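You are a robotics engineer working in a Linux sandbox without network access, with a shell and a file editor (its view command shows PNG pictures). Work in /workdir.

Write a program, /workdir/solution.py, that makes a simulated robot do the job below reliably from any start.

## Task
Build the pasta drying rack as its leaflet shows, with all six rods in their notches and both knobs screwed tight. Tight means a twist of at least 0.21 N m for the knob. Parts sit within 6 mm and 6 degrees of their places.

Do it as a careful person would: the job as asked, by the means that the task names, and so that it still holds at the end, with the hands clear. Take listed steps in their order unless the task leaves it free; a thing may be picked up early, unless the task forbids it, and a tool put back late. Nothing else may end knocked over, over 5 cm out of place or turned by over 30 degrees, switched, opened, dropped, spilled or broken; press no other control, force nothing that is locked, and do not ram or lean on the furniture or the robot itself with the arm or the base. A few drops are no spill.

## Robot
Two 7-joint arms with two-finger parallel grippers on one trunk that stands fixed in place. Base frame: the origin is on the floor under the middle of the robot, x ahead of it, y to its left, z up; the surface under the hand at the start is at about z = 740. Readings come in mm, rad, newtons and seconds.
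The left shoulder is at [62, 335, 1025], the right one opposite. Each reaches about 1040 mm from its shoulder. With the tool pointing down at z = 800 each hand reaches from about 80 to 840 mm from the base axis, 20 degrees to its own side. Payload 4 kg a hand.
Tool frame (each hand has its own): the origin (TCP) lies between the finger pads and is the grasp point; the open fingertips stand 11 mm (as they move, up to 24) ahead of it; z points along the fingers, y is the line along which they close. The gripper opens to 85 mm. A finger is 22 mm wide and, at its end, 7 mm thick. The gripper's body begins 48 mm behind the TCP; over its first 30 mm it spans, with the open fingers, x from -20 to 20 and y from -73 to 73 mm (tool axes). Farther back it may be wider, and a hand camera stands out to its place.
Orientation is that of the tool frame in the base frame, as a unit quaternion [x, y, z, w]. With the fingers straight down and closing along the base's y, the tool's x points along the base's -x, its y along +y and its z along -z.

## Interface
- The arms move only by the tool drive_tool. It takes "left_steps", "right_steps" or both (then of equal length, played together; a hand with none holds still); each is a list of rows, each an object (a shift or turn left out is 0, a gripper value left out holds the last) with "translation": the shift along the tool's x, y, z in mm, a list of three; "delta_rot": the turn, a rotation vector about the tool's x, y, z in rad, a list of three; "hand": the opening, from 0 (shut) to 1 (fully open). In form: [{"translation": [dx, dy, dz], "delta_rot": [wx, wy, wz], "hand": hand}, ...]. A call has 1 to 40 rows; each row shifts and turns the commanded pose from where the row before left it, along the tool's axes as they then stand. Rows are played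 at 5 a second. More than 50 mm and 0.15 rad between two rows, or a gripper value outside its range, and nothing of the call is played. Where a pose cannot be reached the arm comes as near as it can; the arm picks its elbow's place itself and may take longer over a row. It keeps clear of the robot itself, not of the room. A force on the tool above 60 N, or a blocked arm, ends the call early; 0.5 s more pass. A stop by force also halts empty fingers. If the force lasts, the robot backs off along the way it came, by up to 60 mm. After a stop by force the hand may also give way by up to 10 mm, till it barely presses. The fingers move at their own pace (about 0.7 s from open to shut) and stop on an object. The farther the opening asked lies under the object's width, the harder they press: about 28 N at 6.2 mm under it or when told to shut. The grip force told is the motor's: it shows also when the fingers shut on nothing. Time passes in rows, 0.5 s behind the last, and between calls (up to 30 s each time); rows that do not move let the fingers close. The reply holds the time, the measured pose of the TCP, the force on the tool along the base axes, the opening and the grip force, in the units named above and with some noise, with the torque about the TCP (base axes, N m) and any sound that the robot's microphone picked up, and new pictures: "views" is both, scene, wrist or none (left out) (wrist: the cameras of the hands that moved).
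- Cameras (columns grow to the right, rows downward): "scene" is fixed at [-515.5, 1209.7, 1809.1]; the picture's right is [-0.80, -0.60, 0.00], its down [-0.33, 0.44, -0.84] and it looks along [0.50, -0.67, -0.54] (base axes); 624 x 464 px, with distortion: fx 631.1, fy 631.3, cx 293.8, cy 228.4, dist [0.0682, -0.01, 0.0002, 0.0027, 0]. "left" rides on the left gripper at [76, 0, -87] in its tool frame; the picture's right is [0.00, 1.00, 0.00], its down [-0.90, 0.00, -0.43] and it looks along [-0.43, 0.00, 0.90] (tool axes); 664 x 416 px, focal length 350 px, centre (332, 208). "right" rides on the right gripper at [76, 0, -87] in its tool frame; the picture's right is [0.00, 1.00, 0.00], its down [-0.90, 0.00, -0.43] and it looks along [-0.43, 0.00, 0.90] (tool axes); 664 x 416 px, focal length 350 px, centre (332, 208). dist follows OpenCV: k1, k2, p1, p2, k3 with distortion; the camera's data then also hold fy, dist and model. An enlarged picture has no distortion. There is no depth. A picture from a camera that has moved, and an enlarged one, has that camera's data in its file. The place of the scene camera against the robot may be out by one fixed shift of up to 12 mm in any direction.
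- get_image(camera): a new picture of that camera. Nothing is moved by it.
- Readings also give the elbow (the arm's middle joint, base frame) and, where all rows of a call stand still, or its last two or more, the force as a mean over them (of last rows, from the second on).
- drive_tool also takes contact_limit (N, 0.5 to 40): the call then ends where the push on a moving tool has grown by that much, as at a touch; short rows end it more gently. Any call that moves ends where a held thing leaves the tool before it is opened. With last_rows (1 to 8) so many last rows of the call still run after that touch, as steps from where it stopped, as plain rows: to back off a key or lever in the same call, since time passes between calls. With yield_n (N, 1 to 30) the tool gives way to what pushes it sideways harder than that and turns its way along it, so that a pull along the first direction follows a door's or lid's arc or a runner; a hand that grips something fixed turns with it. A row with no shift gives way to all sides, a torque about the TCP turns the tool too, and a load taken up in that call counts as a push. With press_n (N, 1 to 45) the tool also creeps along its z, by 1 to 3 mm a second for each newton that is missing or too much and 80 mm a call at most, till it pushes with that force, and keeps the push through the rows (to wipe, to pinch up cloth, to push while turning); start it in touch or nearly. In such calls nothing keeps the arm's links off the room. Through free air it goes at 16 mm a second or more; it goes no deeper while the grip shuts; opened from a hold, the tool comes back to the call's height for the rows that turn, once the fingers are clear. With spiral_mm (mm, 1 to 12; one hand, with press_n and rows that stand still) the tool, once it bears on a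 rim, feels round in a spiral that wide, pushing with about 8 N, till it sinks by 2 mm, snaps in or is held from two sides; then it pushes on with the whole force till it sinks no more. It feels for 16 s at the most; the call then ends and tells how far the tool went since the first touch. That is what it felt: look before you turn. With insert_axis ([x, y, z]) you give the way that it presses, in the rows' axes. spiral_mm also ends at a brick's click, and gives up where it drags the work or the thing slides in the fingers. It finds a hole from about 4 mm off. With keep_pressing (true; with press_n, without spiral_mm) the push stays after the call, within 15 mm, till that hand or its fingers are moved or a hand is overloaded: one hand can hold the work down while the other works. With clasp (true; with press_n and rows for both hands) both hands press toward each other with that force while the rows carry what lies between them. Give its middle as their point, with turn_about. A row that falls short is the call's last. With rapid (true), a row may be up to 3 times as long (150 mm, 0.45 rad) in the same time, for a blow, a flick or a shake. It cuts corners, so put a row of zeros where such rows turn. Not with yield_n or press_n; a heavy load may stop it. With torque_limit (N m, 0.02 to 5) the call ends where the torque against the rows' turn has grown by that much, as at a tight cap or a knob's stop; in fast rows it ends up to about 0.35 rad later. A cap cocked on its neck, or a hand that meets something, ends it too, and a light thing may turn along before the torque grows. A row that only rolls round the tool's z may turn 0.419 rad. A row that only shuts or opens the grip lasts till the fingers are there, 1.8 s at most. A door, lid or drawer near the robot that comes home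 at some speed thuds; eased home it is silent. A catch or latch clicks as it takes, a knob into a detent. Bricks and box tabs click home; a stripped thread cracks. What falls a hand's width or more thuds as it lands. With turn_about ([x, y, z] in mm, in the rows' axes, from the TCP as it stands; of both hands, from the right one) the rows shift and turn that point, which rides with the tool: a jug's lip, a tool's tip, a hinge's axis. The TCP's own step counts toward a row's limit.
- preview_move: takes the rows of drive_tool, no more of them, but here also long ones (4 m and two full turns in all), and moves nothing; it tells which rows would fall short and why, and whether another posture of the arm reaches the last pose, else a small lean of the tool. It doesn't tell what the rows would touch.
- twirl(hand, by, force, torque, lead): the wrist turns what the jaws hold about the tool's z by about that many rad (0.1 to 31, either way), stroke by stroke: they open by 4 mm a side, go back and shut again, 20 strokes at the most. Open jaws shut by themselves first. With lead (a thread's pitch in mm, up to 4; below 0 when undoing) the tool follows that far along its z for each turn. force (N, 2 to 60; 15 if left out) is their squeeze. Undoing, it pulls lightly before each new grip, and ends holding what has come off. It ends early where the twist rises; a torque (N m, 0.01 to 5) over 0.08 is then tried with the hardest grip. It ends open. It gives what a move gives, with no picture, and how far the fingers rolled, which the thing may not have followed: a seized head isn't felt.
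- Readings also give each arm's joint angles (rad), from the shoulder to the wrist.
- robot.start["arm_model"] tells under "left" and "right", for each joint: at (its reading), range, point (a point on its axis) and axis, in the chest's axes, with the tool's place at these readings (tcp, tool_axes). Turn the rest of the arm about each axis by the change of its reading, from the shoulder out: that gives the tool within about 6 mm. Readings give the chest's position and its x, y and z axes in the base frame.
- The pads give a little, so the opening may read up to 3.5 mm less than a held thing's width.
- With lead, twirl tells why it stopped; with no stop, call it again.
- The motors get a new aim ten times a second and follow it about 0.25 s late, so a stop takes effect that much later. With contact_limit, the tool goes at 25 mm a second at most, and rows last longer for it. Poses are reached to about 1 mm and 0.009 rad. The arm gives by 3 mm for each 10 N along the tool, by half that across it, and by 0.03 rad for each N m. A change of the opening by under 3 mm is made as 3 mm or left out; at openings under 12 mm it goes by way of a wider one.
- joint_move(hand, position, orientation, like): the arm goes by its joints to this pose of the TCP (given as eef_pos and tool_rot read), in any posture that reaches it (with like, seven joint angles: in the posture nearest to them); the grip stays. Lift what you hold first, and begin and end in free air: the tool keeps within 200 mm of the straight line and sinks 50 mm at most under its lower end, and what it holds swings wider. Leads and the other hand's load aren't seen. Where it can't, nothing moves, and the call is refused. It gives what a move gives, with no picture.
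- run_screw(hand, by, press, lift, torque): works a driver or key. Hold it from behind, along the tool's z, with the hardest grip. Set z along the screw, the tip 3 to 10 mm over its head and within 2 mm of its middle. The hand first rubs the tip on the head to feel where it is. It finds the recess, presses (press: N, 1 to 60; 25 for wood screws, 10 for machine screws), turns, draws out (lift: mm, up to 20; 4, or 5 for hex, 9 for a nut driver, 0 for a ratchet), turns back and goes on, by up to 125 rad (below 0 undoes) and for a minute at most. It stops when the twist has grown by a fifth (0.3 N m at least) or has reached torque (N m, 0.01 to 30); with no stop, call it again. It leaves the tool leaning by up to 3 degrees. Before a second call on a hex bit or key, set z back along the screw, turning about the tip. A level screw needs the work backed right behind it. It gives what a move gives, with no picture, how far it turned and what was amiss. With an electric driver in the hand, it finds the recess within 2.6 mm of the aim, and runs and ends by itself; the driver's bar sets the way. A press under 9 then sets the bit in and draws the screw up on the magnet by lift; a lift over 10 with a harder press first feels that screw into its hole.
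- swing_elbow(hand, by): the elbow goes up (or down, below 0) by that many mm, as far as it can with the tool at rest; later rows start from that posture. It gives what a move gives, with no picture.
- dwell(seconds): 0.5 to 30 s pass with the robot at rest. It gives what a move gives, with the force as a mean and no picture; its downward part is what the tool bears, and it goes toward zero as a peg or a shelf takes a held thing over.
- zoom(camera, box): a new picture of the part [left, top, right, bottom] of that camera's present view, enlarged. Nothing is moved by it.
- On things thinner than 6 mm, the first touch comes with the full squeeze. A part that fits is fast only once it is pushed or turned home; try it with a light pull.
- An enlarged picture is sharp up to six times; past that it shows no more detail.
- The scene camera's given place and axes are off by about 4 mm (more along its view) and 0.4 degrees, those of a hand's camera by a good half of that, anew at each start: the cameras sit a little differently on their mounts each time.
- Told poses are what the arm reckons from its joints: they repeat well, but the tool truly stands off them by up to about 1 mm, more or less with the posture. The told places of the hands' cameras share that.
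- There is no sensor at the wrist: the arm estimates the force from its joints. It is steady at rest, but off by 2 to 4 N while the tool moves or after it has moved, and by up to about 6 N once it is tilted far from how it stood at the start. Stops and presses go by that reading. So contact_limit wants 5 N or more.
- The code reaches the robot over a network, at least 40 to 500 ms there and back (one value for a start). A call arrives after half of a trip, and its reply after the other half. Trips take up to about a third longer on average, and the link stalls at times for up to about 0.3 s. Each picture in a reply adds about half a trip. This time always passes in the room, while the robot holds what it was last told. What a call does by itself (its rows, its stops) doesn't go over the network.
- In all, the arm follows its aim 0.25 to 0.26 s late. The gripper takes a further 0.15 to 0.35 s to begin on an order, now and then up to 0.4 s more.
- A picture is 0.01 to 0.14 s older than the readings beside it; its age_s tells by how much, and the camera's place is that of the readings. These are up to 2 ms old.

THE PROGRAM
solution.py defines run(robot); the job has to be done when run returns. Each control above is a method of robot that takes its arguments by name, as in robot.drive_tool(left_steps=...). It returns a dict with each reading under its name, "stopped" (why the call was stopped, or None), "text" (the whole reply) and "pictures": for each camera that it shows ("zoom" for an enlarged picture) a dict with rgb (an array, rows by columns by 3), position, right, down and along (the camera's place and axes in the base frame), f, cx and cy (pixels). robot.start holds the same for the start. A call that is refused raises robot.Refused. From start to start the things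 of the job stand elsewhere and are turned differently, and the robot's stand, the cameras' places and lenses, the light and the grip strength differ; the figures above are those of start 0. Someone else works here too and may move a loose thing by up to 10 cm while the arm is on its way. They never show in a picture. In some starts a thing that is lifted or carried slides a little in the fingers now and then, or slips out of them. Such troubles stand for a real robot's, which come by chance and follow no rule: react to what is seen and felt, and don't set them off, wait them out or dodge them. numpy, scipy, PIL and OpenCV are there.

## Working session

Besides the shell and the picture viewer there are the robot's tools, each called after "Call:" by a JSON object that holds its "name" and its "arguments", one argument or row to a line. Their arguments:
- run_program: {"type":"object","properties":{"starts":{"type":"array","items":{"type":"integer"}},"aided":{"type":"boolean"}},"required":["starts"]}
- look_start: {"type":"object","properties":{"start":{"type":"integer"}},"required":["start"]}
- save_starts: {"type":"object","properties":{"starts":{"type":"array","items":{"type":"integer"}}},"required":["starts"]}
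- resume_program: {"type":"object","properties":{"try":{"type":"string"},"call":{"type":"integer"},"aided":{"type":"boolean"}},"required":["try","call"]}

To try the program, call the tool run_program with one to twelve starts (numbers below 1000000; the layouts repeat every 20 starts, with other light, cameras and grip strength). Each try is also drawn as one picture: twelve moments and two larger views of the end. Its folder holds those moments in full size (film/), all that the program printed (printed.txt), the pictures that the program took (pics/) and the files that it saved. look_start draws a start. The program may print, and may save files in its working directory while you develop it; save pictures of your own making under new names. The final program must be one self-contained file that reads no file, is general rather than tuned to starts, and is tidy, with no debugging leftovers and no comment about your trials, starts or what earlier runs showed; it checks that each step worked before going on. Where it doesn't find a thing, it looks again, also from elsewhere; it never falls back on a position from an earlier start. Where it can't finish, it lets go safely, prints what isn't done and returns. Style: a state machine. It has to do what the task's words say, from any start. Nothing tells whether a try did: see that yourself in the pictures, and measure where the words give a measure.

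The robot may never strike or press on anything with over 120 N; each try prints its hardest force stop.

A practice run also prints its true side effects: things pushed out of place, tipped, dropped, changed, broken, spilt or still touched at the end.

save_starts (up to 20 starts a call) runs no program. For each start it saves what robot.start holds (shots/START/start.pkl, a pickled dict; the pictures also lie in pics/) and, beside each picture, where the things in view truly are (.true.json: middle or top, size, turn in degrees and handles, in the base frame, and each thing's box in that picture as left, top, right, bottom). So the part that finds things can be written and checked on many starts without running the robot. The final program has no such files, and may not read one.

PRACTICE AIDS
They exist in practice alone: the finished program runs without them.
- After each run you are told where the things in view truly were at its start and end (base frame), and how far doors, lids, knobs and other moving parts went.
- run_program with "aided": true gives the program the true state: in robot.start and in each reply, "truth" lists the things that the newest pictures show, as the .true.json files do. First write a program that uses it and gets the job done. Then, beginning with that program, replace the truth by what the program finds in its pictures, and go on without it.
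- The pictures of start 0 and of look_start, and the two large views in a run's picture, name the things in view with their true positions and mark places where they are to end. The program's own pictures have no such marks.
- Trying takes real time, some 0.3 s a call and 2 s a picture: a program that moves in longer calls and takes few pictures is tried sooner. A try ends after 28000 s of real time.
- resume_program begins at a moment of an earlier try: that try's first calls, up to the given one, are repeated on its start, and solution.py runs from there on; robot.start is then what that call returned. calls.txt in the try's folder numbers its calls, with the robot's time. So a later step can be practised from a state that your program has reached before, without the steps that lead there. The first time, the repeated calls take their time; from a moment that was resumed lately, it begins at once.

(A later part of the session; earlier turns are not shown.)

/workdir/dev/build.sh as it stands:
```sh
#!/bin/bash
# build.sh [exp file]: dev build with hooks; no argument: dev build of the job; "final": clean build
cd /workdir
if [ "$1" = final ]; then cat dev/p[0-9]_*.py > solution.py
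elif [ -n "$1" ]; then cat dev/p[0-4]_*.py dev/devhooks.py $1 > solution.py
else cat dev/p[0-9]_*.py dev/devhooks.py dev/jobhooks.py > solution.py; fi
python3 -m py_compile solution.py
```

```bash
cd /workdir && cat dev/p6_find.py
```

```text
# ----------------------------------------------------------------------------
# Finding things on the table
# ----------------------------------------------------------------------------

SURE, SEEN, LIKELY = 0.66, 0.55, 0.45


def ramp(values, low, high):
    return np.clip((values - low) / (high - low), 0, 1)


class Plane:
    """Pictures laid flat on a level plane: for each cell its edge, how light it is and what colour it has."""

    CELL = 2.0
    XS, YS = np.arange(150, 860, CELL), np.arange(-520, 800, CELL)

    def __init__(self, views, z, screens=()):
        points = np.stack(np.broadcast_arrays(self.XS, self.YS[:, None], z), -1)
        layers = sum(self.lay_flat(view, points, screens) for view in views)
        layers /= np.maximum(layers[..., :1], 1)
        left, top, width, height = cv2.boundingRect((layers[..., 0] > 0).astype(np.uint8))
        self.layers = layers[top:top + height + 1, left:left + width + 1]
        self.corner = np.array([self.XS[left], self.YS[top]])
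        self.z = z

    @staticmethod
    def lay_flat(view, points, screens):
        coarse = points[1::3, 1::3]
        seen = view.sees(coarse.reshape(-1, 3), screens).reshape(coarse.shape[:2]).astype(np.uint8)
        seen = cv2.resize(cv2.erode(seen, np.ones((2, 2))), points.shape[1::-1], interpolation=cv2.INTER_NEAREST) > 0
        pixels = np.clip(view.project(points)[0], -9, 9999)
        colour = np.log(view.sample(view.smooth, pixels) - 12)
        gx, gy = (cv2.Sobel(colour, -1, *order) / 8 for order in ((1, 0), (0, 1)))
        power = (gx ** 2 + gy ** 2).sum(-1) + 0.07 ** 2
        warmth, light = cv2.split(view.sample(view.tones, pixels))
        layers = [seen, (gx ** 2 - gy ** 2).sum(-1) / power, 2 * (gx * gy).sum(-1) / power,
                  ramp(warmth, -0.42, -0.25), ramp(-warmth, 0.48, 0.62) * ramp(light, -0.9, -0.5), light]
        return np.stack(layers, -1).astype(np.float32) * seen[..., None]

    def sweep(self, yaws, scores, count, apart):
        """The best (score, pose) of some score maps over all places and yaws, lying well apart."""
        found = []
        for yaw in yaws:
            rot = turn("z", -yaw)[:2, :2]
            corners = np.array([(0, 0), (1, 0), (0, 1), (1, 1)]) * self.layers.shape[1::-1] @ rot.T
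            size = np.ceil(np.ptp(corners, axis=0)).astype(int)
            layers = [cv2.warpAffine(self.layers[..., k:k + 3], np.c_[rot, -corners.min(0)], size) for k in (0, 3)]
            score = scores(Layers(*cv2.split(layers[0]), *cv2.split(layers[1]), yaw))
            rows, columns = np.nonzero((score >= cv2.dilate(score, np.ones((7, 25)))) & (score > 0.1))
            for k in np.argsort(-score[rows, columns])[:count]:
                x, y = self.corner + self.CELL * ((columns[k], rows[k]) + corners.min(0)) @ rot
                found.append((score[rows[k], columns[k]], shift(x, y, self.z) @ turn("z", yaw)))
        return distinct(found, apart)[:count]


def distinct(found, apart):
    """The best of scored poses, leaving out those within apart = (along, across, degrees) of a better one."""
    kept, inverses = [], np.empty((0, 4, 4))
    for score, pose in sorted(found, key=lambda each: -each[0]):
        offsets = np.abs(inverses @ pose)
        if not (np.c_[offsets[:, :2, 3], np.degrees(np.arctan2(offsets[:, 1, 0], offsets[:, 0, 0]))] <= apart).all(1).any():
            kept.append((score, pose))
            inverses = np.r_[inverses, [inv(pose)]]
    return kept


class Layers:
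    """A plane's maps, turned so that a yaw runs along their rows. What no picture shows counts as undecided."""

    def __init__(self, seen, cos, sin, wood, blue, light, yaw):
        edge = cos * np.float32(np.cos(np.radians(2 * yaw))) + sin * np.float32(np.sin(np.radians(2 * yaw)))
        unseen = 1 - seen
        self.along = cv2.dilate(np.maximum(-edge, 0), np.ones((2, 1))) + 0.25 * unseen
        self.across = cv2.dilate(np.maximum(edge, 0), np.ones((1, 2))) + 0.25 * unseen
        self.seen, self.wood, self.blue, self.light = seen, wood + 0.5 * unseen, blue + 0.3 * unseen, light

    @staticmethod
    def mean(layer, length, width, *offsets):
        """The mean over a rectangle round each cell, or one map for each offset (mm) of the rectangle."""
        mean = cv2.blur(layer, [2 * int(side / Plane.CELL / 2) + 1 for side in (length, width)])
        return [np.roll(mean, (round(-y / Plane.CELL), round(-x / Plane.CELL)), (0, 1)) for x, y in offsets] or mean

    def outline(self, length, width, slack=0):
        """How well the sides and ends of a rectangle show."""
        sides = self.mean(self.along, 0.85 * length, 0, (0, width / 2), (0, -width / 2))
        across = cv2.dilate(self.across, np.ones((1, int(2 * slack / Plane.CELL) + 1)))
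        ends = self.mean(across, 0, 0.8 * width, (length / 2, 0), (-length / 2, 0))
        return np.sqrt(np.abs(sides[0] * sides[1])) * (0.4 + 0.3 * (ends[0] + ends[1]))

    def base(self):
        return self.outline(280, 170, 2) * self.mean(self.wood, 270, 160)

    def board(self):
        return self.outline(330, 260, 2) * ramp(self.mean(self.blue, 320, 250), 0.05, 0.35)

    def bar(self):
        return np.max([self.outline(222, width, 8) * self.mean(self.wood, 200, width - 5) ** 2
                       for width in (12, 20, 24, 28, 36)], 0)

    def leaflet(self):
        """Its lower edge runs across the rows, with the table before it and at both ends."""
        front, sheet = self.mean(self.wood, 12, 400, (-9, 0), (9, 0))
        ends = self.mean(self.wood, 12, 30, (9, 228), (9, -228))
        table = self.mean(self.wood, 40, 60, (-25, 0))[0]
        return np.maximum(front - sheet, 0) * (1 + ends[0] + ends[1]) / 3 * table * (1 - self.mean(self.blue, 40, 400, (25, 0))[0])

    def knob(self):
        """A grey spot on the table, darker or less like wood than what is round it."""
        light, wood, blue = (self.mean(layer, 20, 20) for layer in (self.light, self.wood, self.blue))
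        darker = np.tanh(3 * (self.mean(self.light, 6, 6, *circle(25, 12)) - light))
        contrast = np.maximum(darker, 0.8 * (self.mean(self.wood, 6, 6, *circle(25, 12)) - wood)).mean(0)
        table = ramp(self.mean(self.wood + self.blue, 80, 80), 0.2, 0.55)
        return contrast * table * (1 - wood) * (1 - 0.5 * blue) * self.mean(self.seen, 24, 24) ** 2


def best_fit(views, shape, guesses, deviation, screens):
    """The best of the fits from these guesses, of which the likeliest are fitted a second time."""
    fits = sorted((Fit(views, shape, guess, deviation, screens) for guess in guesses), key=Fit.merit)
    return max((Fit(views, shape, fit.pose, deviation / 2, screens) for fit in fits[-3:]), key=Fit.merit)


def level_fit(views, shape, guess, screens):
    """The fit of a thing that stands flat on the table."""
    return best_fit(views, shape, [guess], spread((4, 4, 1.5), (0.2, 0.2, 1.5)), screens)


def find_boards(views):
    places = Plane(views, TRAY_Z).sweep(np.arange(-21, 22, 1.5), Layers.board, 2, (250, 200, 90))
    fits = [level_fit(views, BOARD, pose, ()) for _, pose in places]
    return [Tray(fit.pose, CRADLES if fit.pose[1, 3] < 50 else RIM) for fit in fits if fit.support > 0.4]


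def find_leaflet(views):
    places = Plane(views, TABLE_Z).sweep(np.arange(-36, 37, 1.5), Layers.leaflet, 6, (60, 300, 90))
    return next((pose @ turn("z", -90) @ turn("x", -29) for _, pose in places if pose[0, 3] > 520), None)


def find_base(views, guesses, cargo, screens):
    """The base's fit, near one of the guesses or anywhere else; cargo is what stands on it, in its frame."""
    places = Plane(views, TABLE_Z + 18, screens).sweep(np.arange(0, 180, 1.5), Layers.base, 4, (40, 40, 15))
    fits = [level_fit(views, BASE, guess, screens + [(shape, guess @ pose) for shape, pose in cargo])
            for guess in guesses + [pose @ shift(z=36) for _, pose in places]]
    return max(fits, key=Fit.merit, default=None)


def bar_places(views, z, screens):
    """Where some bar seems to lie with its top at about this height, likeliest first: the top's middle, x along it."""
    found = []
    for view in views:
        found += Plane([view], z, screens).sweep(range(0, 180, 2), Layers.bar, 14, (70, 12, 12))
    return [pose for _, pose in distinct(found, (25, 10, 6))]


@functools.cache
def lying(kind):
    """A bar's ways to lie with its top in the origin and its length along x."""
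    ways = [turn("z", flip - heading(rest[:3, :3] @ kind.shape.axis)) @ shift(z=-2 * rest[2, 3]) @ rest
            for rest in kind.rests for flip in (0, 180)]
    return ways[:1] if kind in (RODS, KEEPERS) else ways


def fit_bar(views, kind, guesses, along, across, degrees, screens):
    """The best fit from these guesses, with deviations along and across the bar and of its direction."""
    axis = kind.shape.axis
    deviation = spread(np.where(axis, along, across), np.where(axis, 6.0, degrees))
    return best_fit(views, kind.shape, guesses, deviation, screens)


def refit(views, part, screens):
    """Fit a part anew, also as it might be mistaken: a bar end for end, rolled over or shifted along."""
    if part.kind is KNOBS:
        guesses = [part.pose @ turn("z", phase) for phase in (-15, 0, 15)]
        return best_fit(views, KNOB, guesses, spread(2.5, (5, 5, 6)), screens)
    turns = [frame((inv(lying(part.kind)[0]) @ way)[:3, :3]) for way in lying(part.kind)]
    guesses = [part.pose @ shift(*slide * part.kind.shape.axis) @ rot for slide in (-11, 0, 11) for rot in turns]
    return fit_bar(views, part.kind, guesses, 4.0, 3.0, 1.2, screens)


def confirm(views, part, screens):
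    """Fit a part that should lie within a few millimetres of where it is thought to be."""
    if part.kind is KNOBS:
        return refit(views, part, screens)
    return best_fit(views, part.kind.shape, [part.pose], spread(2.5, 1.3), screens)


def likeness(views, kind, fit, screens):
    """How well a fitted bar shows in wide pictures: by its edges, and by being of its own sort of wood all over."""
    offsets = np.diag(kind.shape.extent * (1 - kind.shape.axis)) / 2
    points = apply(fit.pose, (part_balls(kind.shape)[:, None, :3] + np.r_[offsets, -offsets]).reshape(-1, 3))
    tones = np.vstack([view.sample(view.tones, view.project(points[:, None])[0])[view.sees(points, screens), 0]
                       for view in views])
    if len(tones) < len(points) / 2:
        return 0.0
    pale = ramp(np.median(tones @ (2, 1)), -0.65, -0.1)
    wood = ramp(tones[:, 0], -0.42, -0.28).mean()
    return fit.merit() * wood * min(1.0, 0.4 + 1.2 * (1 - pale if kind is ARMS else pale))


def overlap(points, bodies):
    """Do many of these points lie in one of the bodies?"""
    return any((Clutter([body]).gaps(np.c_[points, np.zeros(len(points))]) < 5).mean() > 0.4 for body in bodies)


def select(scored, wanted, bodies, least):
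    """Of scored parts the best that take up no other thing's room, and no more of a kind than are wanted."""
    parts = []
    for score, part in sorted(scored, key=lambda each: -each[0]):
        core = apply(part.pose, part_balls(part.kind.shape)[:, :3])
        if (score > least and part.kind in lacking(wanted, parts)
                and not overlap(core, bodies + [other.body for other in parts])):
            parts.append(part); part.quality = score
    return parts


def lacking(wanted, parts):
    """The wanted kinds (one entry for each part) that are left when these parts are counted."""
    return list((Counter(wanted) - Counter(part.kind for part in parts)).elements())


def find_bars(views, wanted, z, tilt, screens):
    """Bars of the wanted kinds that lie at about this height and up to about this tilt."""
    line = np.linspace(-100, 100, 9)[:, None] * X - 7 * UP
    scored = []
    for place in bar_places(views, z, screens)[:12 + 2 * len(wanted)]:
        sure = select(scored, wanted, screens, SURE)
        if not overlap(apply(place, line), screens + [part.body for part in sure]):
            for kind in dict.fromkeys(lacking(wanted, sure)):
                fit = fit_bar(views, kind, [place @ way for way in lying(kind)], 8.0, 3.5 + tilt, tilt, screens)
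                scored.append((likeness(views, kind, fit, screens), Part(kind, fit.pose)))
    parts = select(scored, wanted, screens, LIKELY)
    for part in parts:
        part.pose = refit(views, part, screens + [other.body for other in parts if other is not part]).pose
    return parts


def dark_ball(views, middle, screens=()):
    """Where near this point the pictures best show a knob's dark outline, and how well."""
    steps = np.arange(-16, 17, 1.5)
    points = middle + np.stack(np.meshgrid(steps, steps, steps), -1).reshape(-1, len(steps), 3)
    scores = []
    for view in views:
        if not view.sees(middle + 14 * np.r_[np.eye(3), -np.eye(3)[:2]], screens).all():
            continue
        pixels, depth = view.project(points)
        zoom, corner = 2 * depth.mean() / view.focal, view.project(middle)[0]
        patch = cv2.warpAffine(view.smooth[..., 0], np.c_[zoom * np.eye(2), 100 - zoom * corner], (200, 200),
                               borderMode=cv2.BORDER_REPLICATE)
        slope = np.dstack([cv2.Sobel(np.log(cv2.blur(patch, (2, 2))), -1, *order) for order in ((1, 0), (0, 1))])
        rim = 0
        for ray in np.array(circle(1.0)):
            stretch = cv2.line(np.zeros((75, 75), np.uint8), *np.rint(37 + np.outer((28, 36), ray)).astype(int), 1)
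            rim += cv2.dilate(np.tanh(np.maximum(slope @ ray, 0) * max(0.75, 0.6 * zoom)) ** 2, stretch, borderValue=0)
        scores.append(view.sample(cv2.blur(rim / 24, (5, 5)), 100 + zoom * (pixels - corner)))
    if not scores:
        return 0.0, middle
    score = np.mean(scores, 0)
    return score.max(), points.reshape(-1, 3)[np.argmax(score)]


def find_knobs(views, z, screens):
    """What may be knobs at about this height, scored; how they lie takes a closer look."""
    scored = []
    for spot, place in Plane(views, z, screens).sweep([0], Layers.knob, 8, (25, 25, 90)):
        outline, middle = dark_ball(views, place[:3, 3], screens)
        scored.append((np.sqrt(spot * outline), Part(KNOBS, shift(*middle), sure=False)))
    return scored


def fit_knob(views, middle, screens):
    """The fit of a knob that lies any way round near this point."""
    middle = dark_ball(views, middle)[1]
    turns = [turn("z", yaw) @ turn("y", tilt) @ turn("z", phase) for tilt in range(0, 181, 30) for phase in (0, 22.5)
             for yaw in np.linspace(0, 360, max(1, round(12 * np.sin(np.radians(tilt)))), endpoint=False)]
    return best_fit(views, KNOB, [shift(*middle) @ rot for rot in turns], spread(1.8, (9, 9, 7)), screens)


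class Finder:
    """Looks over the table and tells the workplace what lies where."""

    TARGETS = {"right": [(510, -290), (390, -140)],
               "left": [(620, 130), (430, 120), (390, 350), (390, 560), (560, 480)]}

    def __init__(self, place):
        self.place = place
        self.uncalibrated = list(place.hands)
        self.surveys = 0
        self.phantoms = []

    def survey(self):
        place = self.place
        sights = self.overview()
        views = [view for _, view in sights]
        self.find_rack(views)
        for hand in list(self.uncalibrated):
            self.calibrate(hand)
        for hand, view in sights:
            view.camera = view.tool @ hand.mount
        place.trays = max(find_boards(views), place.trays, key=len)
        self.find_parts(views)

    def overview(self):
        """Wide pictures of the whole table, (hand, view); each time from somewhat other places."""
        place, sights = self.place, []
        aside = np.array(circle(35, 5)[2 * self.surveys % 5]) * (self.surveys > 0)
        self.surveys += 1
        for hand in reversed(place.hands):
            for target in self.TARGETS[hand.side]:
                options = place.vantages(hand, (*(target + aside), TRAY_Z), 450, (165, 180, 195), (0, 10, 20), (180,))
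                if options:
                    place.travel(hand, *options[0][1:])
                    hand.grip(85)
                    sights.append((hand, hand.look()))
        return sights

    def find_rack(self, views):
        place = self.place
        leaflet = find_leaflet(views)
        place.leaflet = place.leaflet if leaflet is None else leaflet
        if place.leaflet is None:
            raise Lost("the leaflet is not in sight")
        cargo = [(part.kind.shape, inv(place.base) @ part.pose) for part in place.built]
        fit = find_base(views, [] if place.base is None else [place.base], cargo, [(LEAFLET, place.leaflet)])
        if not fit or fit.support < 0.4:
            raise Lost("the base is not in sight")
        if place.base is None:
            place.base = fit.pose
        place.move_rack(nearest_twin(fit.pose, HALF_TURNS, place.base) @ inv(place.base))

    def calibrate(self, hand):
        """Look at the base from all round to learn how the camera sits on the hand."""
        place, views = self.place, []
        middle = place.base[:3, 3] - 15 * UP
        for yaw, reach, bearings in ((0, 300, (180,)), (90, 240, (90, 135)), (180, 300, (180, 0)), (270, 240, (270, 225))):
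            yaws = (yaw - 20, yaw, yaw + 20)
            options = (place.vantages(hand, middle, reach, yaws, (15, 30), bearings)
                       or place.vantages(hand, middle, reach + 40, yaws, (20, 40), (heading(hand.arm.shoulder - middle),)))
            if options:
                place.travel(hand, *options[0][1:])
                views.append(hand.look())
        pose = calibrate(hand, views, BASE, place.base, spread((5, 5, 1), (0.15, 0.15, 3)))
        place.move_rack(pose @ inv(place.base))
        self.uncalibrated.remove(hand)

    def find_parts(self, views):
        """Find again the parts that lie where they did or in their seats, then search for the others."""
        place = self.place
        for slot in place.slots:
            if slot.part and slot.kind is not KNOBS and not place.bears(slot):
                if self.recognise(views, slot.part)[0] < LIKELY:
                    slot.part = None
        wanted = [slot.kind for slot in place.slots if not slot.part]
        seated = [Part(slot.kind, place.seat(slot), sure=False) for slot in place.open_slots()]
        scored = [self.recognise(views, part) for part in place.loose + seated if part.kind is not KNOBS]
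        place.loose = select(scored, wanted, [], SURE)
        for z, tilt in ((TRAY_Z + 19, 1.5), (TRAY_Z + 30, 6.0), (place.base[2, 3] + 175, 5.0), (TRAY_Z + 55, 9.0)):
            if bars := [kind for kind in lacking(wanted, place.loose) if kind is not KNOBS]:
                place.loose += find_bars(views, bars, z, tilt, place.screens())
        for z in (TRAY_Z + 10, place.base[2, 3] + 185):
            if knobs := [kind for kind in lacking(wanted, place.loose) if kind is KNOBS]:
                scored = [(score, part) for score, part in find_knobs(views, z, place.screens())
                          if all(norm(part.pose[:3, 3] - phantom) > 20 for phantom in self.phantoms)]
                place.loose += select(scored, knobs, place.screens(), LIKELY)

    def recognise(self, views, part):
        """How well wide pictures show a bar where it is thought to be, and the bar as they show it."""
        screens = self.place.screens(part)
        fit = confirm(views, part, screens)
        return likeness(views, part.kind, fit, screens), Part(part.kind, fit.pose, part.failed, part.sure)

    def close_views(self, points, reach):
        """Up to three enlarged pictures of the points from well different sides."""
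        place, middle = self.place, points.mean(0)
        hand = place.hands[int(middle[1] < -100)]
        options = [option for option in place.vantages(hand, middle, reach, range(60, 301, 40), (15, 35), range(0, 360, 45))
                   if not any(hidden(shape, pose, (option[1] @ hand.mount)[:3, 3], middle[None] + 20 * UP)[0]
                              for shape, pose in place.screens())]
        views = []
        while options and len(views) < 3:
            _, tool, joints = min(options, key=lambda each: each[0] + np.abs(each[2] - hand.joints).max())
            place.travel(hand, tool, joints)
            hand.grip(85)
            views.append(hand.look(points))
            options = [option for option in options
                       if angle(views[-1].camera[:3, 3] - middle, (option[1] @ hand.mount)[:3, 3] - middle) > 32]
        return views

    def inspect(self, part):
        """Take a close look at a part; is it there?"""
        screens, middle = self.place.screens(part), part.pose[:3, 3]
        if part.kind is KNOBS:
            fit = fit_knob(self.close_views(middle + 24 * np.r_[np.eye(3), -np.eye(3)], 220), middle, screens)
        else:
            fit = refit(self.close_views(part.corners, 280), part, screens)
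        if fit.merit() < SEEN:
            self.phantoms = self.phantoms[-2:] + [middle]
            return False
        part.pose, part.sure = fit.pose, True
        part.normalise()
        return True
```

```bash
cd /workdir && cat dev/p7_job.py; cat dev/devhooks.py dev/jobhooks.py
```

```text
# ----------------------------------------------------------------------------
# The job
# ----------------------------------------------------------------------------

TOUCH = 8.0
THREAD_PITCH = 1.0
TIGHT = 0.30
SEATED = (3.5, 4.0)
ON_STUD = (10.0, 12.0)
PATIENCE = 7
PECKS = [(0, 0), (0.8, 0), (-0.8, 0), (0, 0.7), (0, -0.7), (1.6, 0), (-1.6, 0), *rectangle(1.8, 1.6)]


class State(enum.Enum):
    SURVEY = enum.auto()
    CHOOSE = enum.auto()
    APPROACH = enum.auto()
    PICK = enum.auto()
    LAY_DOWN = enum.auto()
    ALIGN = enum.auto()
    INSERT = enum.auto()
    SCREW = enum.auto()
    CHECK = enum.auto()
    REVIEW = enum.auto()
    RECOVER = enum.auto()
    FINISH = enum.auto()
    END = enum.auto()


def within(offset, limits):
    return all(each < limit for each, limit in zip(offset, limits))


class Job:
    """The state machine that builds the rack. Each state is a method that gives the next state."""

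    def __init__(self, robot):
        self.robot = robot
        self.place = Workplace(robot)
        self.finder = Finder(self.place)
        self.plan = None
        self.way_out = None
        self.stale = False
        self.reviewed = 0
        self.progress, self.troubles, self.carries, self.alignments = 0, 0, 0, 0

    def run(self, state=State.SURVEY):
        while state is not State.END:
            try:
                state = getattr(self, state.name.lower())()
            except (Trouble, self.robot.Refused) as trouble:
                print(f"{state.name}: {trouble}")
                self.troubles += 1
                if state is State.FINISH:
                    state = State.END
                else:
                    state = State.RECOVER if self.troubles < PATIENCE else State.FINISH
        self.report()

    def report(self):
        left = Counter(slot.kind.name for slot in self.place.slots if not slot.done)
        if left:
            print("Not done:", ", ".join(f"{name} ({count})" for name, count in left.items()))
        else:
            print("The rack is built and both knobs are tight.")

    # Looking

    def look_twice(self, hand, points):
        """Pictures of the points from here and from a little to the side, where the hand then stays."""
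        views = [hand.look(points)]
        for side in (65, -65, 35, -35):
            aside = shift(z=15) @ hand.tool @ shift(y=side)
            if self.place.within_reach(hand, aside):
                hand.drive(aside)
                return views + [hand.look(points)]
        return views

    @staticmethod
    def measure_load(hand, view, slack):
        """Find the part in the hand: the pads fix it across, along them it may slide and swing. Was it found?"""
        load, fits = hand.load, []
        across = np.abs(load.pose[1, :3]) > 0.8
        for each in (slack, 3 * slack + 3):
            deviation = spread(np.where(across, 0.7, each), np.where(across, each, 0.5))
            if load.kind is KNOBS:
                deviation = spread(each / 2, (each, each, 2 * each))
            fits.append(Fit([view.in_tool_frame()], load.kind.shape, load.pose, deviation))
            if fits[-1].support > SURE:
                break
        fit = max(fits, key=lambda each: each.support)
        if fit.support > SEEN:
            load.pose = fit.pose
        return fit.support > SEEN

    def measure_supports(self, slot, views, mm):
        """Bring the rack's model into line with what these views show of a slot's supports."""
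        place, parts = self.place, self.place.supports(slot)
        if not parts:
            fit = Fit(views, BASE, place.base, spread((mm, mm, 0.5), (0.1, 0.1, mm / 3)), place.bodies()[1:])
            if fit.support < SEEN:
                raise Lost("the base is not where it was")
            place.move_rack(fit.pose @ inv(place.base))
        for order, part in enumerate(parts):
            deviation = spread((mm, mm, 0.7), (0.3, 0.3, 0.8)) if order == 0 else spread((1, 1, 0.4), (0.2, 0.2, 0.8))
            fit = Fit(views, part.kind.shape, part.pose, deviation, place.bodies(part))
            if order == 0 and fit.support < LIKELY:
                raise Lost(f"a {part.kind.name} of the rack is not where it was")
            if order == 0:
                top = apply(inv(part.pose), (place.base @ slot.pose)[:3, 3]) * (part.kind is POSTS)
                place.move_rack(shift(*(apply(fit.pose, top) - apply(part.pose, top))))
            if fit.support > LIKELY:
                part.pose = fit.pose

    # States

    def survey(self):
        self.finder.survey()
        self.stale = False
        return State.CHOOSE

    def choose(self):
        place = self.place
        if self.stale:
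            return State.SURVEY
        done = sum(slot.done for slot in place.slots)
        if done > self.progress:
            self.progress, self.troubles, self.carries = done, 0, 0
        slots = place.open_slots()
        if self.reviewed < done and (not slots or (slots[0].kind is KEEPERS and len(slots) == 2)):
            return State.REVIEW
        if not slots:
            return State.FINISH
        self.carries += 1
        if self.carries > 3 * PATIENCE:
            return State.FINISH

        kind = slots[0].kind
        for part in [part for part in place.loose if part.kind is kind and not part.sure]:
            if not self.finder.inspect(part):
                place.loose.remove(part)
        parts = [part for part in place.loose if part.kind is kind]
        for part, slot in itertools.product(parts, slots):
            part.normalise()
            if not slot.part and within(place.misfit(slot, part), ON_STUD if kind is KNOBS else SEATED):
                place.loose.remove(part)
                slot.part = part
                return State.CHOOSE
        if loose_knobs := [slot for slot in slots if slot.part]:
            self.plan = place.tightening_plan(loose_knobs[0])
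        elif not parts:
            raise Lost(f"no loose {kind.name} is in sight")
        else:
            self.plan = place.direct_plan(parts, slots)
            for part in parts:
                self.plan = self.plan or place.regrasp_plan(part, slots)
        if not self.plan:
            for part in parts:
                part.failed = ()
            raise Trouble(f"no {kind.name} can be gripped so that it reaches its place")
        return State.APPROACH

    def approach(self):
        """Go to the part and see whether it and its neighbours still lie so that the grip will do."""
        place, part, pick = self.place, self.plan.part, self.plan.pick
        hand, kind = pick.hand, part.kind
        hand.grip(pick.grasp.opening)
        place.travel(hand, shift(*pick.door) @ part.pose @ pick.grasp.tool, pick.joints)
        views = self.look_twice(hand, part.corners)
        fit = refit(views, part, place.screens(part))
        if fit.support < SEEN:
            raise Lost(f"the {kind.name} is not where it was")
        part.pose = nearest_twin(fit.pose, kind.twins, part.pose)
        part.normalise()
        for other in place.loose:
            if other.sure and other is not part and gap(other.pose, part.pose)[0] < 80:
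                fit = Fit(views, other.kind.shape, other.pose, spread(2.0, 0.8), place.screens(other))
                if fit.merit() > SURE:
                    other.pose = fit.pose
        access = place.access(hand, pick.grasp, kind.shape, part.pose, LIFT, place.clutter(part))
        if not access or not within(gap(part.pose, pick.pose), (25, 15)):
            return State.CHOOSE
        self.plan.pick = access
        return State.PICK

    def pick(self):
        place, part, pick = self.place, self.plan.part, self.plan.pick
        hand, grasp = pick.hand, pick.grasp
        tool = pick.pose @ grasp.tool
        hand.drive(shift(*pick.door) @ tool)
        self.way_out = hand, hand.tool, grasp.opening
        hand.descend(shift(*pick.door * 0.4) @ tool, [(0, 0, fingertip(grasp.opening))], unit(pick.door), 0.7)
        hand.drive(tool, 5, contact_limit=TOUCH)
        hand.rest()
        if gap(hand.tool, tool)[0] > 3.5:
            part.failed += ((hand, grasp),)
            raise Lost(f"the fingers met something on their way to the {part.kind.name}")
        hand.grip(0)
        hand.rest()
        if abs(hand.width - grasp.width) > 4:
            part.failed += ((hand, grasp),)
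            raise Lost(f"the fingers missed the {part.kind.name}")
        if part in place.built:
            return State.SCREW

        place.loose.remove(part)
        hand.load, hand.load_width = Part(part.kind, inv(hand.tool) @ part.pose), hand.width
        hand.load.pose[1, 3] = 0.0
        self.way_out = hand, shift(z=LIFT) @ hand.tool, grasp.opening
        hand.nudge(LIFT * UP, 15)
        self.way_out, self.alignments = None, 0
        if not self.measure_load(hand, hand.look(), 3.0):
            raise Trouble(f"the {part.kind.name} can't be made out in the hand")
        return State.ALIGN if self.plan.slot else State.LAY_DOWN

    def lay_down(self):
        put = self.plan.put
        hand = put.hand
        self.place.travel(hand, shift(z=LIFT) @ put.pose @ inv(hand.load.pose), put.joints)
        seen = self.measure_load(hand, hand.look(), 3.0)
        tool = put.pose @ inv(hand.load.pose)
        self.way_out = hand, shift(z=LIFT) @ tool, put.grasp.opening
        hand.drive(shift(z=14 if seen and not self.stale else LIFT) @ tool)
        hand.drive(shift(z=-4) @ tool, 2, contact_limit=TOUCH - 2)
        self.place.loose.append(self.let_go(put))
        return State.CHOOSE

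    def let_go(self, access):
        """Ease off, open and leave; gives the part as it was left."""
        hand = access.hand
        hand.rest()
        if hand.force[2] > 4:
            hand.nudge(0.3 * (hand.force[2] - 2) * UP)
        part = Part(hand.load.kind, hand.tool @ hand.load.pose)
        hand.load = None
        self.way_out = hand, shift(*access.door) @ hand.tool, access.grasp.opening
        self.leave()
        return part

    def leave(self):
        """Go back into free air the way the hand came, with open fingers unless they hold a part."""
        hand, tool, opening = self.way_out
        self.way_out = None
        if not hand.load:
            hand.grip(opening)
        hand.drive(tool, 15)

    def align(self):
        """Hold the part over its seat and measure both, from two places."""
        place, slot, put = self.place, self.plan.slot, self.plan.put
        hand, kind = put.hand, slot.kind
        self.alignments += 1
        seat = place.seat(slot, put.pose)
        place.travel(hand, shift(z=kind.hover) @ seat @ inv(hand.load.pose), put.joints)
        views = []
        for x, y, up in kind.sights:
            tool = shift(z=kind.hover + up) @ seat @ inv(hand.load.pose)
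            tool = shift(*(x * unit(tool[:3, 0] * (1, 1, 0)) + y * tool[:3, 1])) @ tool
            if not place.within_reach(hand, tool, 1.0):
                tool = shift(z=kind.hover) @ seat @ inv(hand.load.pose) @ shift(y=np.sign(y) * 30)
            hand.drive(tool)
            views.append(hand.look())
            if not self.measure_load(hand, views[-1], 4.0 if len(views) == 1 else 1.0):
                raise Trouble(f"the {kind.name} can't be made out in the hand")
            self.measure_supports(slot, views, 3.0 if len(views) == 1 else 1.0)
            seat = place.seat(slot, seat)
        hand.drive(shift(z=kind.hover + kind.sights[-1][2]) @ seat @ inv(hand.load.pose))
        return State.INSERT

    def insert(self):
        """Lower the part by feel; where it lands on a rim, try again a little to one side."""
        slot, put = self.plan.slot, self.plan.put
        hand, kind = put.hand, slot.kind
        seat = self.place.seat(slot, put.pose)
        for x, y in PECKS[:5] if self.alignments == 1 else PECKS:
            tool = seat @ inv(hand.load.pose)
            self.way_out = hand, shift(z=kind.hover) @ tool, put.grasp.opening
            tool = shift(*x * np.cross(tool[:3, 1], UP) + y * tool[:3, 1]) @ tool
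            hand.descend(shift(z=kind.entry + 3) @ tool, apply(hand.load.pose, kind.nose))
            hand.drive(shift(z=kind.stop) @ tool, kind.pace, contact_limit=TOUCH)
            held = hand.load.pose
            self.measure_load(hand, hand.look(), 2.5)
            if within(gap(held, hand.load.pose), (2.5, 3.0)):
                hand.load.pose = held
            height = apply(hand.tool @ hand.load.pose, kind.nose)[:, 2].max() - apply(seat, kind.nose)[:, 2].max()
            if height < kind.home:
                if kind is KNOBS:
                    slot.part, slot.tight, hand.load = Part(kind, hand.tool @ hand.load.pose), False, None
                    return State.SCREW
                slot.part = self.let_go(put)
                return State.CHECK
            hand.nudge(max(kind.entry + 3 - height, 3) * UP, 8)
        self.leave()
        if self.alignments < 2:
            return State.ALIGN
        raise Trouble(f"the {kind.name} doesn't go in")

    def screw(self):
        """Turn the knob, which the fingers hold on its stud, till the twist rises with the knob down on the keeper."""
        place, slot, put = self.place, self.plan.slot, self.plan.put
        hand, knob = put.hand, slot.part
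        axis, seat = hand.tool, place.seat(slot)
        self.way_out = hand, shift(*put.door) @ axis, KNOB_OPENING
        for _ in range(8):
            stopped = hand.twirl(3 * np.pi, TIGHT, THREAD_PITCH)
            fit = confirm([hand.look()], knob, place.screens(knob))
            if fit.support < LIKELY:
                place.loose.append(Part(KNOBS, knob.pose, sure=False))
                slot.part = None
                raise Lost("the knob is not on its stud")
            knob.pose = fit.pose
            if stopped and knob.pose[2, 3] - seat[2, 3] < SEATED[0]:
                slot.tight = True
                self.way_out = hand, shift(*put.door) @ hand.tool, KNOB_OPENING
                self.leave()
                return State.CHECK
            hand.nudge((axis[:3, 3] - hand.tool[:3, 3]) * (1, 1, 0))
            if stopped:
                hand.twirl(-2 * np.pi, TIGHT, -THREAD_PITCH)
        raise Trouble("the knob doesn't come tight")

    def check(self):
        place, slot = self.place, self.plan.slot
        hand, part = self.plan.put.hand, slot.part
        views = self.look_twice(hand, part.corners)
        fit = confirm(views, part, place.screens(part))
        if fit.support > SEEN:
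            part.pose = fit.pose
            part.normalise()
            self.measure_supports(slot, views, 1.5)
        print(f"{part.kind.name} placed:", np.round(place.misfit(slot, part), 1), round(fit.support, 2))
        if fit.support < SEEN or not within(place.misfit(slot, part), SEATED):
            slot.part, part.sure = None, False
            place.loose.append(part)
        return State.CHOOSE

    def review(self):
        """Look over the top of the rack: is everything still in its seat?"""
        place = self.place
        tops = [slot for slot in place.slots if slot.part and slot.kind in (RODS, KEEPERS, KNOBS)]
        views = self.finder.close_views(np.vstack([slot.part.corners for slot in tops]), 330)
        for slot in tops:
            part = slot.part
            fit = confirm(views, part, place.screens(part))
            seen = Part(part.kind, fit.pose)
            print(f"{part.kind.name} placed (review):", np.round(place.misfit(slot, seen), 1), round(fit.support, 2))
            if not place.bears(slot) and (fit.support < LIKELY or not within(place.misfit(slot, seen), (5, 5))):
                slot.part, part.sure = None, False
                place.loose.append(part)
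        self.reviewed = len(tops) + 4
        return State.CHOOSE

    def recover(self):
        """Get clear of the work, lay back what the hand holds, and look at everything anew."""
        self.stale = True
        for hand in self.place.hands:
            hand.still = False
            with contextlib.suppress(Lost):
                hand.rest()
        if self.way_out:
            self.leave()
        if self.plan and self.plan.pick.hand.load:
            self.plan.put, self.plan.slot = self.plan.pick, None
            return State.LAY_DOWN
        return State.SURVEY

    def finish(self):
        """Set down what is still held, by feel, and stand both arms clear."""
        if self.way_out:
            self.leave()
        for hand in self.place.hands:
            if hand.load:
                hand.nudge((TABLE_Z - hand.tool[2, 3]) * UP, 5, contact_limit=TOUCH)
                self.let_go(self.plan.pick)
        for hand in self.place.hands:
            self.place.park(hand)
        return State.END


def run(robot):
    Job(robot).run()


import pickle as _pk, time as _tm, os as _os, builtins as _bi
_log=open('log.txt','w',buffering=1); _n=[0]; _clock=[0]; VERBOSE=[True]; _fits=open('fits.pkl','wb')
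def log(*a):
    _bi.print('%6.1f'%_clock[0],*a,file=_log)
def print(*a):
    log('##',*a)
    if 'placed' not in str(a[0]): _bi.print(*a)
def show(T):
    return '%s %s'%(np.round(T[:3,3],1).tolist(),np.round(Rotation.from_matrix(T[:3,:3]).as_euler('ZYX',degrees=True),1).tolist())
def sh6(six): return '['+' '.join('%.2f'%x for x in six*[1,1,1,57.3,57.3,57.3])+']'
np.set_printoptions(precision=2,suppress=True,linewidth=200)
import warnings; warnings.filterwarnings('ignore','Gimbal')
_look=Hand.look
def _look2(self,*a,**k):
    v=_look(self,*a,**k); _n[0]+=1; v.n=_n[0]
    _pk.dump(dict(png=cv2.imencode('.png',v.rgb)[1],f=v.focal,c=v.centre,camera=v.camera,tool=v.tool,width=v.width,side=self.side,
                  load=self.load and (self.load.kind.name,self.load.pose)),open('v%03d.pkl'%v.n,'wb'))
    return v
Hand.look=_look2
_fit=Fit.__init__
def _fit2(self,views,shape,guess,deviation,screens=(),*a,**k):
    _fit(self,views,shape,guess,deviation,screens,*a,**k)
    if VERBOSE[0]:
        ns=[getattr(v,'n',0) for v in views]; held=bool(views) and views[0].tool is LEVEL
        log('   fit',shape.name+'*'*held,ns,show(self.pose),'d',sh6(untwist(inv(guess)@self.pose)),'sup %.2f len %d'%(self.support,self.length))
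        _pk.dump((ns,shape.name,guess,deviation,self.pose,[(s.name,p) for s,p in screens],self.support,held),_fits); _fits.flush()
Fit.__init__=_fit2
_cal=calibrate
def calibrate(hand,*a):
    VERBOSE[0]=False; m=hand.mount
    try: p=_cal(hand,*a)
    finally: VERBOSE[0]=True
    log('calibrated',hand.side,len(a[0]),sh6(untwist(inv(m)@hand.mount)),show(p)); return p
_read=Hand.read
def _read2(self,reply):
    self.reply=reply; _clock[0]=reply['clock']
    if reply['stopped']: log('   STOP',self.side,reply['stopped'][:150])
    extra=[l for l in reply['text'].split('\n') if l.strip() and not l.startswith(('left_','right_','clock','chest','left joints','right joints'))]
    if extra and not reply['stopped']: log('   >>',self.side,' | '.join(extra)[:300])
    _read(self,reply)
Hand.read=_read2
_jump=Hand.jump
def _jump2(self,goal,joints):
    t=_clock[0]; _jump(self,goal,joints)
    log('  jump',self.side,show(goal),'dq %.2f'%np.abs(self.joints-joints).max(),'dt %.1f'%(_clock[0]-t))
Hand.jump=_jump2
_drive=Hand.drive
def _drive2(self,goal,pace=30.0,opening=None,**o):
    _drive(self,goal,pace,opening,**o)
    if o: log('  guarded',self.side,'left',(self.tool[:3,3]-goal[:3,3]).round(1),'F',self.force)
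Hand.drive=_drive2
_descend=Hand.descend
def _descend2(self,goal,points,*a,**k):
    t=_clock[0]; _descend(self,goal,points,*a,**k)
    log('  descended',(apply(self.tool,points)-apply(goal,points)).round(2).tolist(),'dt %.1f'%(_clock[0]-t))
Hand.descend=_descend2
_rest=Hand.rest
def _rest2(self):
    T=self.tool; s=self.still; _rest(self)
    if not s and gap(T,self.tool)[0]>0.15: log('  creep',sh6(untwist(inv(T)@self.tool)))
Hand.rest=_rest2


_calls=[0]
class _Spy:
    def __init__(self,robot): self._r=robot; self.truth=list(robot.start.get('truth',[]))
    def __getattr__(self,name):
        f=getattr(self._r,name)
        if name in('start','Refused'): return f
        def g(**k):
            _calls[0]+=1; r=f(**k)
            if r.get('truth'):
                for t in r['truth']:
                    self.truth=[o for o in self.truth if not(o['name']==t['name'] and norm(np.subtract(o['centre'],t['centre']))<8)]+[t]
            return r
        return g
def _state(job):
    for h in getattr(job,'place',job).hands: h.reply=None
    import io
    class Pk(_pk.Pickler):
        def persistent_id(s,o):
            if o is job.robot: return ('robot',)
            if isinstance(o,Kind): return ('kind',KINDS.index(o))
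            if isinstance(o,Grasp): return ('grasp',)+[(i,k.grasps.index(o)) for i,k in enumerate(KINDS) if o in k.grasps][0]
            if isinstance(o,View): return ('none',)
            if isinstance(o,Shape) and o in _SH.values(): return ('shape',[k for k in _SH if _SH[k] is o][0])
            if isinstance(o,type) and o.__name__ in _CL: return ('class',o.__name__)
    b=io.BytesIO(); Pk(b).dump(job); return b.getvalue()
_SH={k:v for k,v in globals().items() if isinstance(v,Shape)}
_CL={c.__name__:c for c in (Shape,Job,Workplace,Finder,Hand,Kinematics,Part,Slot,Tray,Plan,Access)}
def _restore(data,robot):
    import io
    class Up(_pk.Unpickler):
        def persistent_load(s,p):
            return {'robot':lambda:robot,'kind':lambda:KINDS[p[1]],'grasp':lambda:KINDS[p[1]].grasps[p[2]],'none':lambda:None,'shape':lambda:_SH[p[1]],'class':lambda:_CL[p[1]]}[p[0]]()
    return Up(io.BytesIO(data)).load()
def _wrap(name):
    f=getattr(Job,name)
    def g(self):
        p=self.plan
        log('STATE',name,'call',_calls[0],*([p.part.kind.name,p.pick.hand.side,'tilt %d/%d'%tuple(angle((a.pose@a.pose[:0].sum() if 0 else a.pose@a.grasp.tool)[:3,2],-UP) for a in(p.pick,p.put)),show(p.part.pose),'->',show(p.put.pose)] if name=='approach' else []))
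        open('s%04d_%s.pkl'%(_calls[0],name),'wb').write(_state(self))
        return f(self)
    setattr(Job,name,g)
for _s in State:
    if hasattr(Job,_s.name.lower()): _wrap(_s.name.lower())
def _truth_trays(T,W):
    out=[Tray(shift(*t['centre'][:2],750)@turn('z',t['yaw']+90),CRADLES if 'rod' in t['name'] else RIM) for t in T if 'board' in t['name']]
    if not any(t.fence is RIM for t in out):
        p=min([p for p in W.loose if p.kind is POSTS],key=lambda p:p.pose[1,3]).pose
        out.append(Tray(shift(*p[:2,3],750)@turn('z',heading(p[:3,2]))@shift(-27,100),RIM))
    if not any(t.fence is CRADLES for t in out):
        p=max([p for p in W.loose if p.kind is KEEPERS],key=lambda p:p.pose[0,3]).pose
        out.append(Tray(shift(*p[:2,3],750)@turn('z',heading(p[:3,0]*np.sign(p[0,0])))@shift(-133.3,0),CRADLES))
    return out
def _truth_survey(self):
    W=self.place; views=self.overview(); T=W.robot.truth; W.loose=[]
    for t in T:
        c=shift(*t['centre'])@turn('z',t['yaw']); n=t['name']
        if n=='rack base': W.base=shift(*t['centre'][:2],794)@turn('z',t['yaw'])
        elif 'leaflet' in n: W.leaflet=shift(*t['centre'][:2],740)@turn('z',t['yaw'])@shift(0,-96,0)@turn('x',-29)
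        elif n=='post': W.loose.append(Part(POSTS,c@turn('x',90)))
        elif n=='notched arm': W.loose.append(Part(ARMS,c))
        elif n=='rod': W.loose.append(Part(RODS,c@turn('z',90)@turn('x',90)))
        elif n=='keeper strip': W.loose.append(Part(KEEPERS,c))
        elif n=='knob': W.loose.append(Part(KNOBS,c if t['tilt']<60 else c@turn('y',90)@turn('z',22.5),sure=False))
    W.trays=_truth_trays(T,W)
    for h in list(self.uncalibrated): self.calibrate(h)
def _quiet(f):
    def g(*a,**k):
        v=VERBOSE[0]; VERBOSE[0]=False
        try: return f(*a,**k)
        finally: VERBOSE[0]=v
    return g
_bf=_quiet(best_fit)
def best_fit(views,shape,guesses,deviation,screens):
    f=_bf(views,shape,guesses,deviation,screens)
    if VERBOSE[0]:
        ns=[getattr(v,'n',0) for v in views]; g=min(guesses,key=lambda g:sum(gap(g,f.pose)))
        log('   best',shape.name,ns,show(f.pose),'d',sh6(untwist(inv(g)@f.pose)),'sup %.2f len %d'%(f.support,f.length))
        _pk.dump((ns,shape.name,g,deviation,f.pose,[(s.name,p) for s,p in screens],f.support,False),_fits); _fits.flush()
    return f
find_bars=_quiet(find_bars)
_fp=Finder.find_parts
def _fp2(self,views):
    W=self.place; t=_tm.process_time()
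    _pk.dump(dict(views=[(v.n,v.camera) for v in views],truth=W.robot.truth,state=_state(W)),open('survey%d.pkl'%self.surveys,'wb'))
    _fp(self,views)
    log('FOUND %.0fs'%(_tm.process_time()-t),len(W.built),'built;',len(W.trays),'trays; base',show(W.base))
    for p in W.loose:
        e=[norm(p.pose[:3,3]-t['centre']) for t in W.robot.truth if t['name']==p.kind.name]
        log('     ',p.kind.name,show(p.pose),'q %.2f'%getattr(p,'quality',0),'err %.0f'%min(e) if e else '')
    if SURVEY_ONLY: raise SystemExit
Finder.find_parts=_fp2
SURVEY_ONLY=False; RESUME=None; PRE=None
def run(robot):
    spy=_Spy(robot)
    if RESUME:
        import base64
        job=_restore(base64.b64decode(RESUME[2]),spy); _calls[0]=RESUME[0]
        r=spy.dwell(seconds=0.5)
        for h in job.place.hands: h.read(r)
        if PRE: PRE(job)
        log('resumed'); job.run(State[RESUME[1].upper()])
    else:
        try: Job(spy).run()
        except SystemExit: pass
```

```bash
cd /workdir && export OMP_NUM_THREADS=1 && dev/build.sh && tail -5 solution.py && df -h /workdir | tail -1 && du -sh runs
```

```text
        if PRE: PRE(job)
        log('resumed'); job.run(State[RESUME[1].upper()])
    else:
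        try: Job(spy).run()
        except SystemExit: pass
/dev/vda        252G  2.1G   80G   3% /
632M	runs
```

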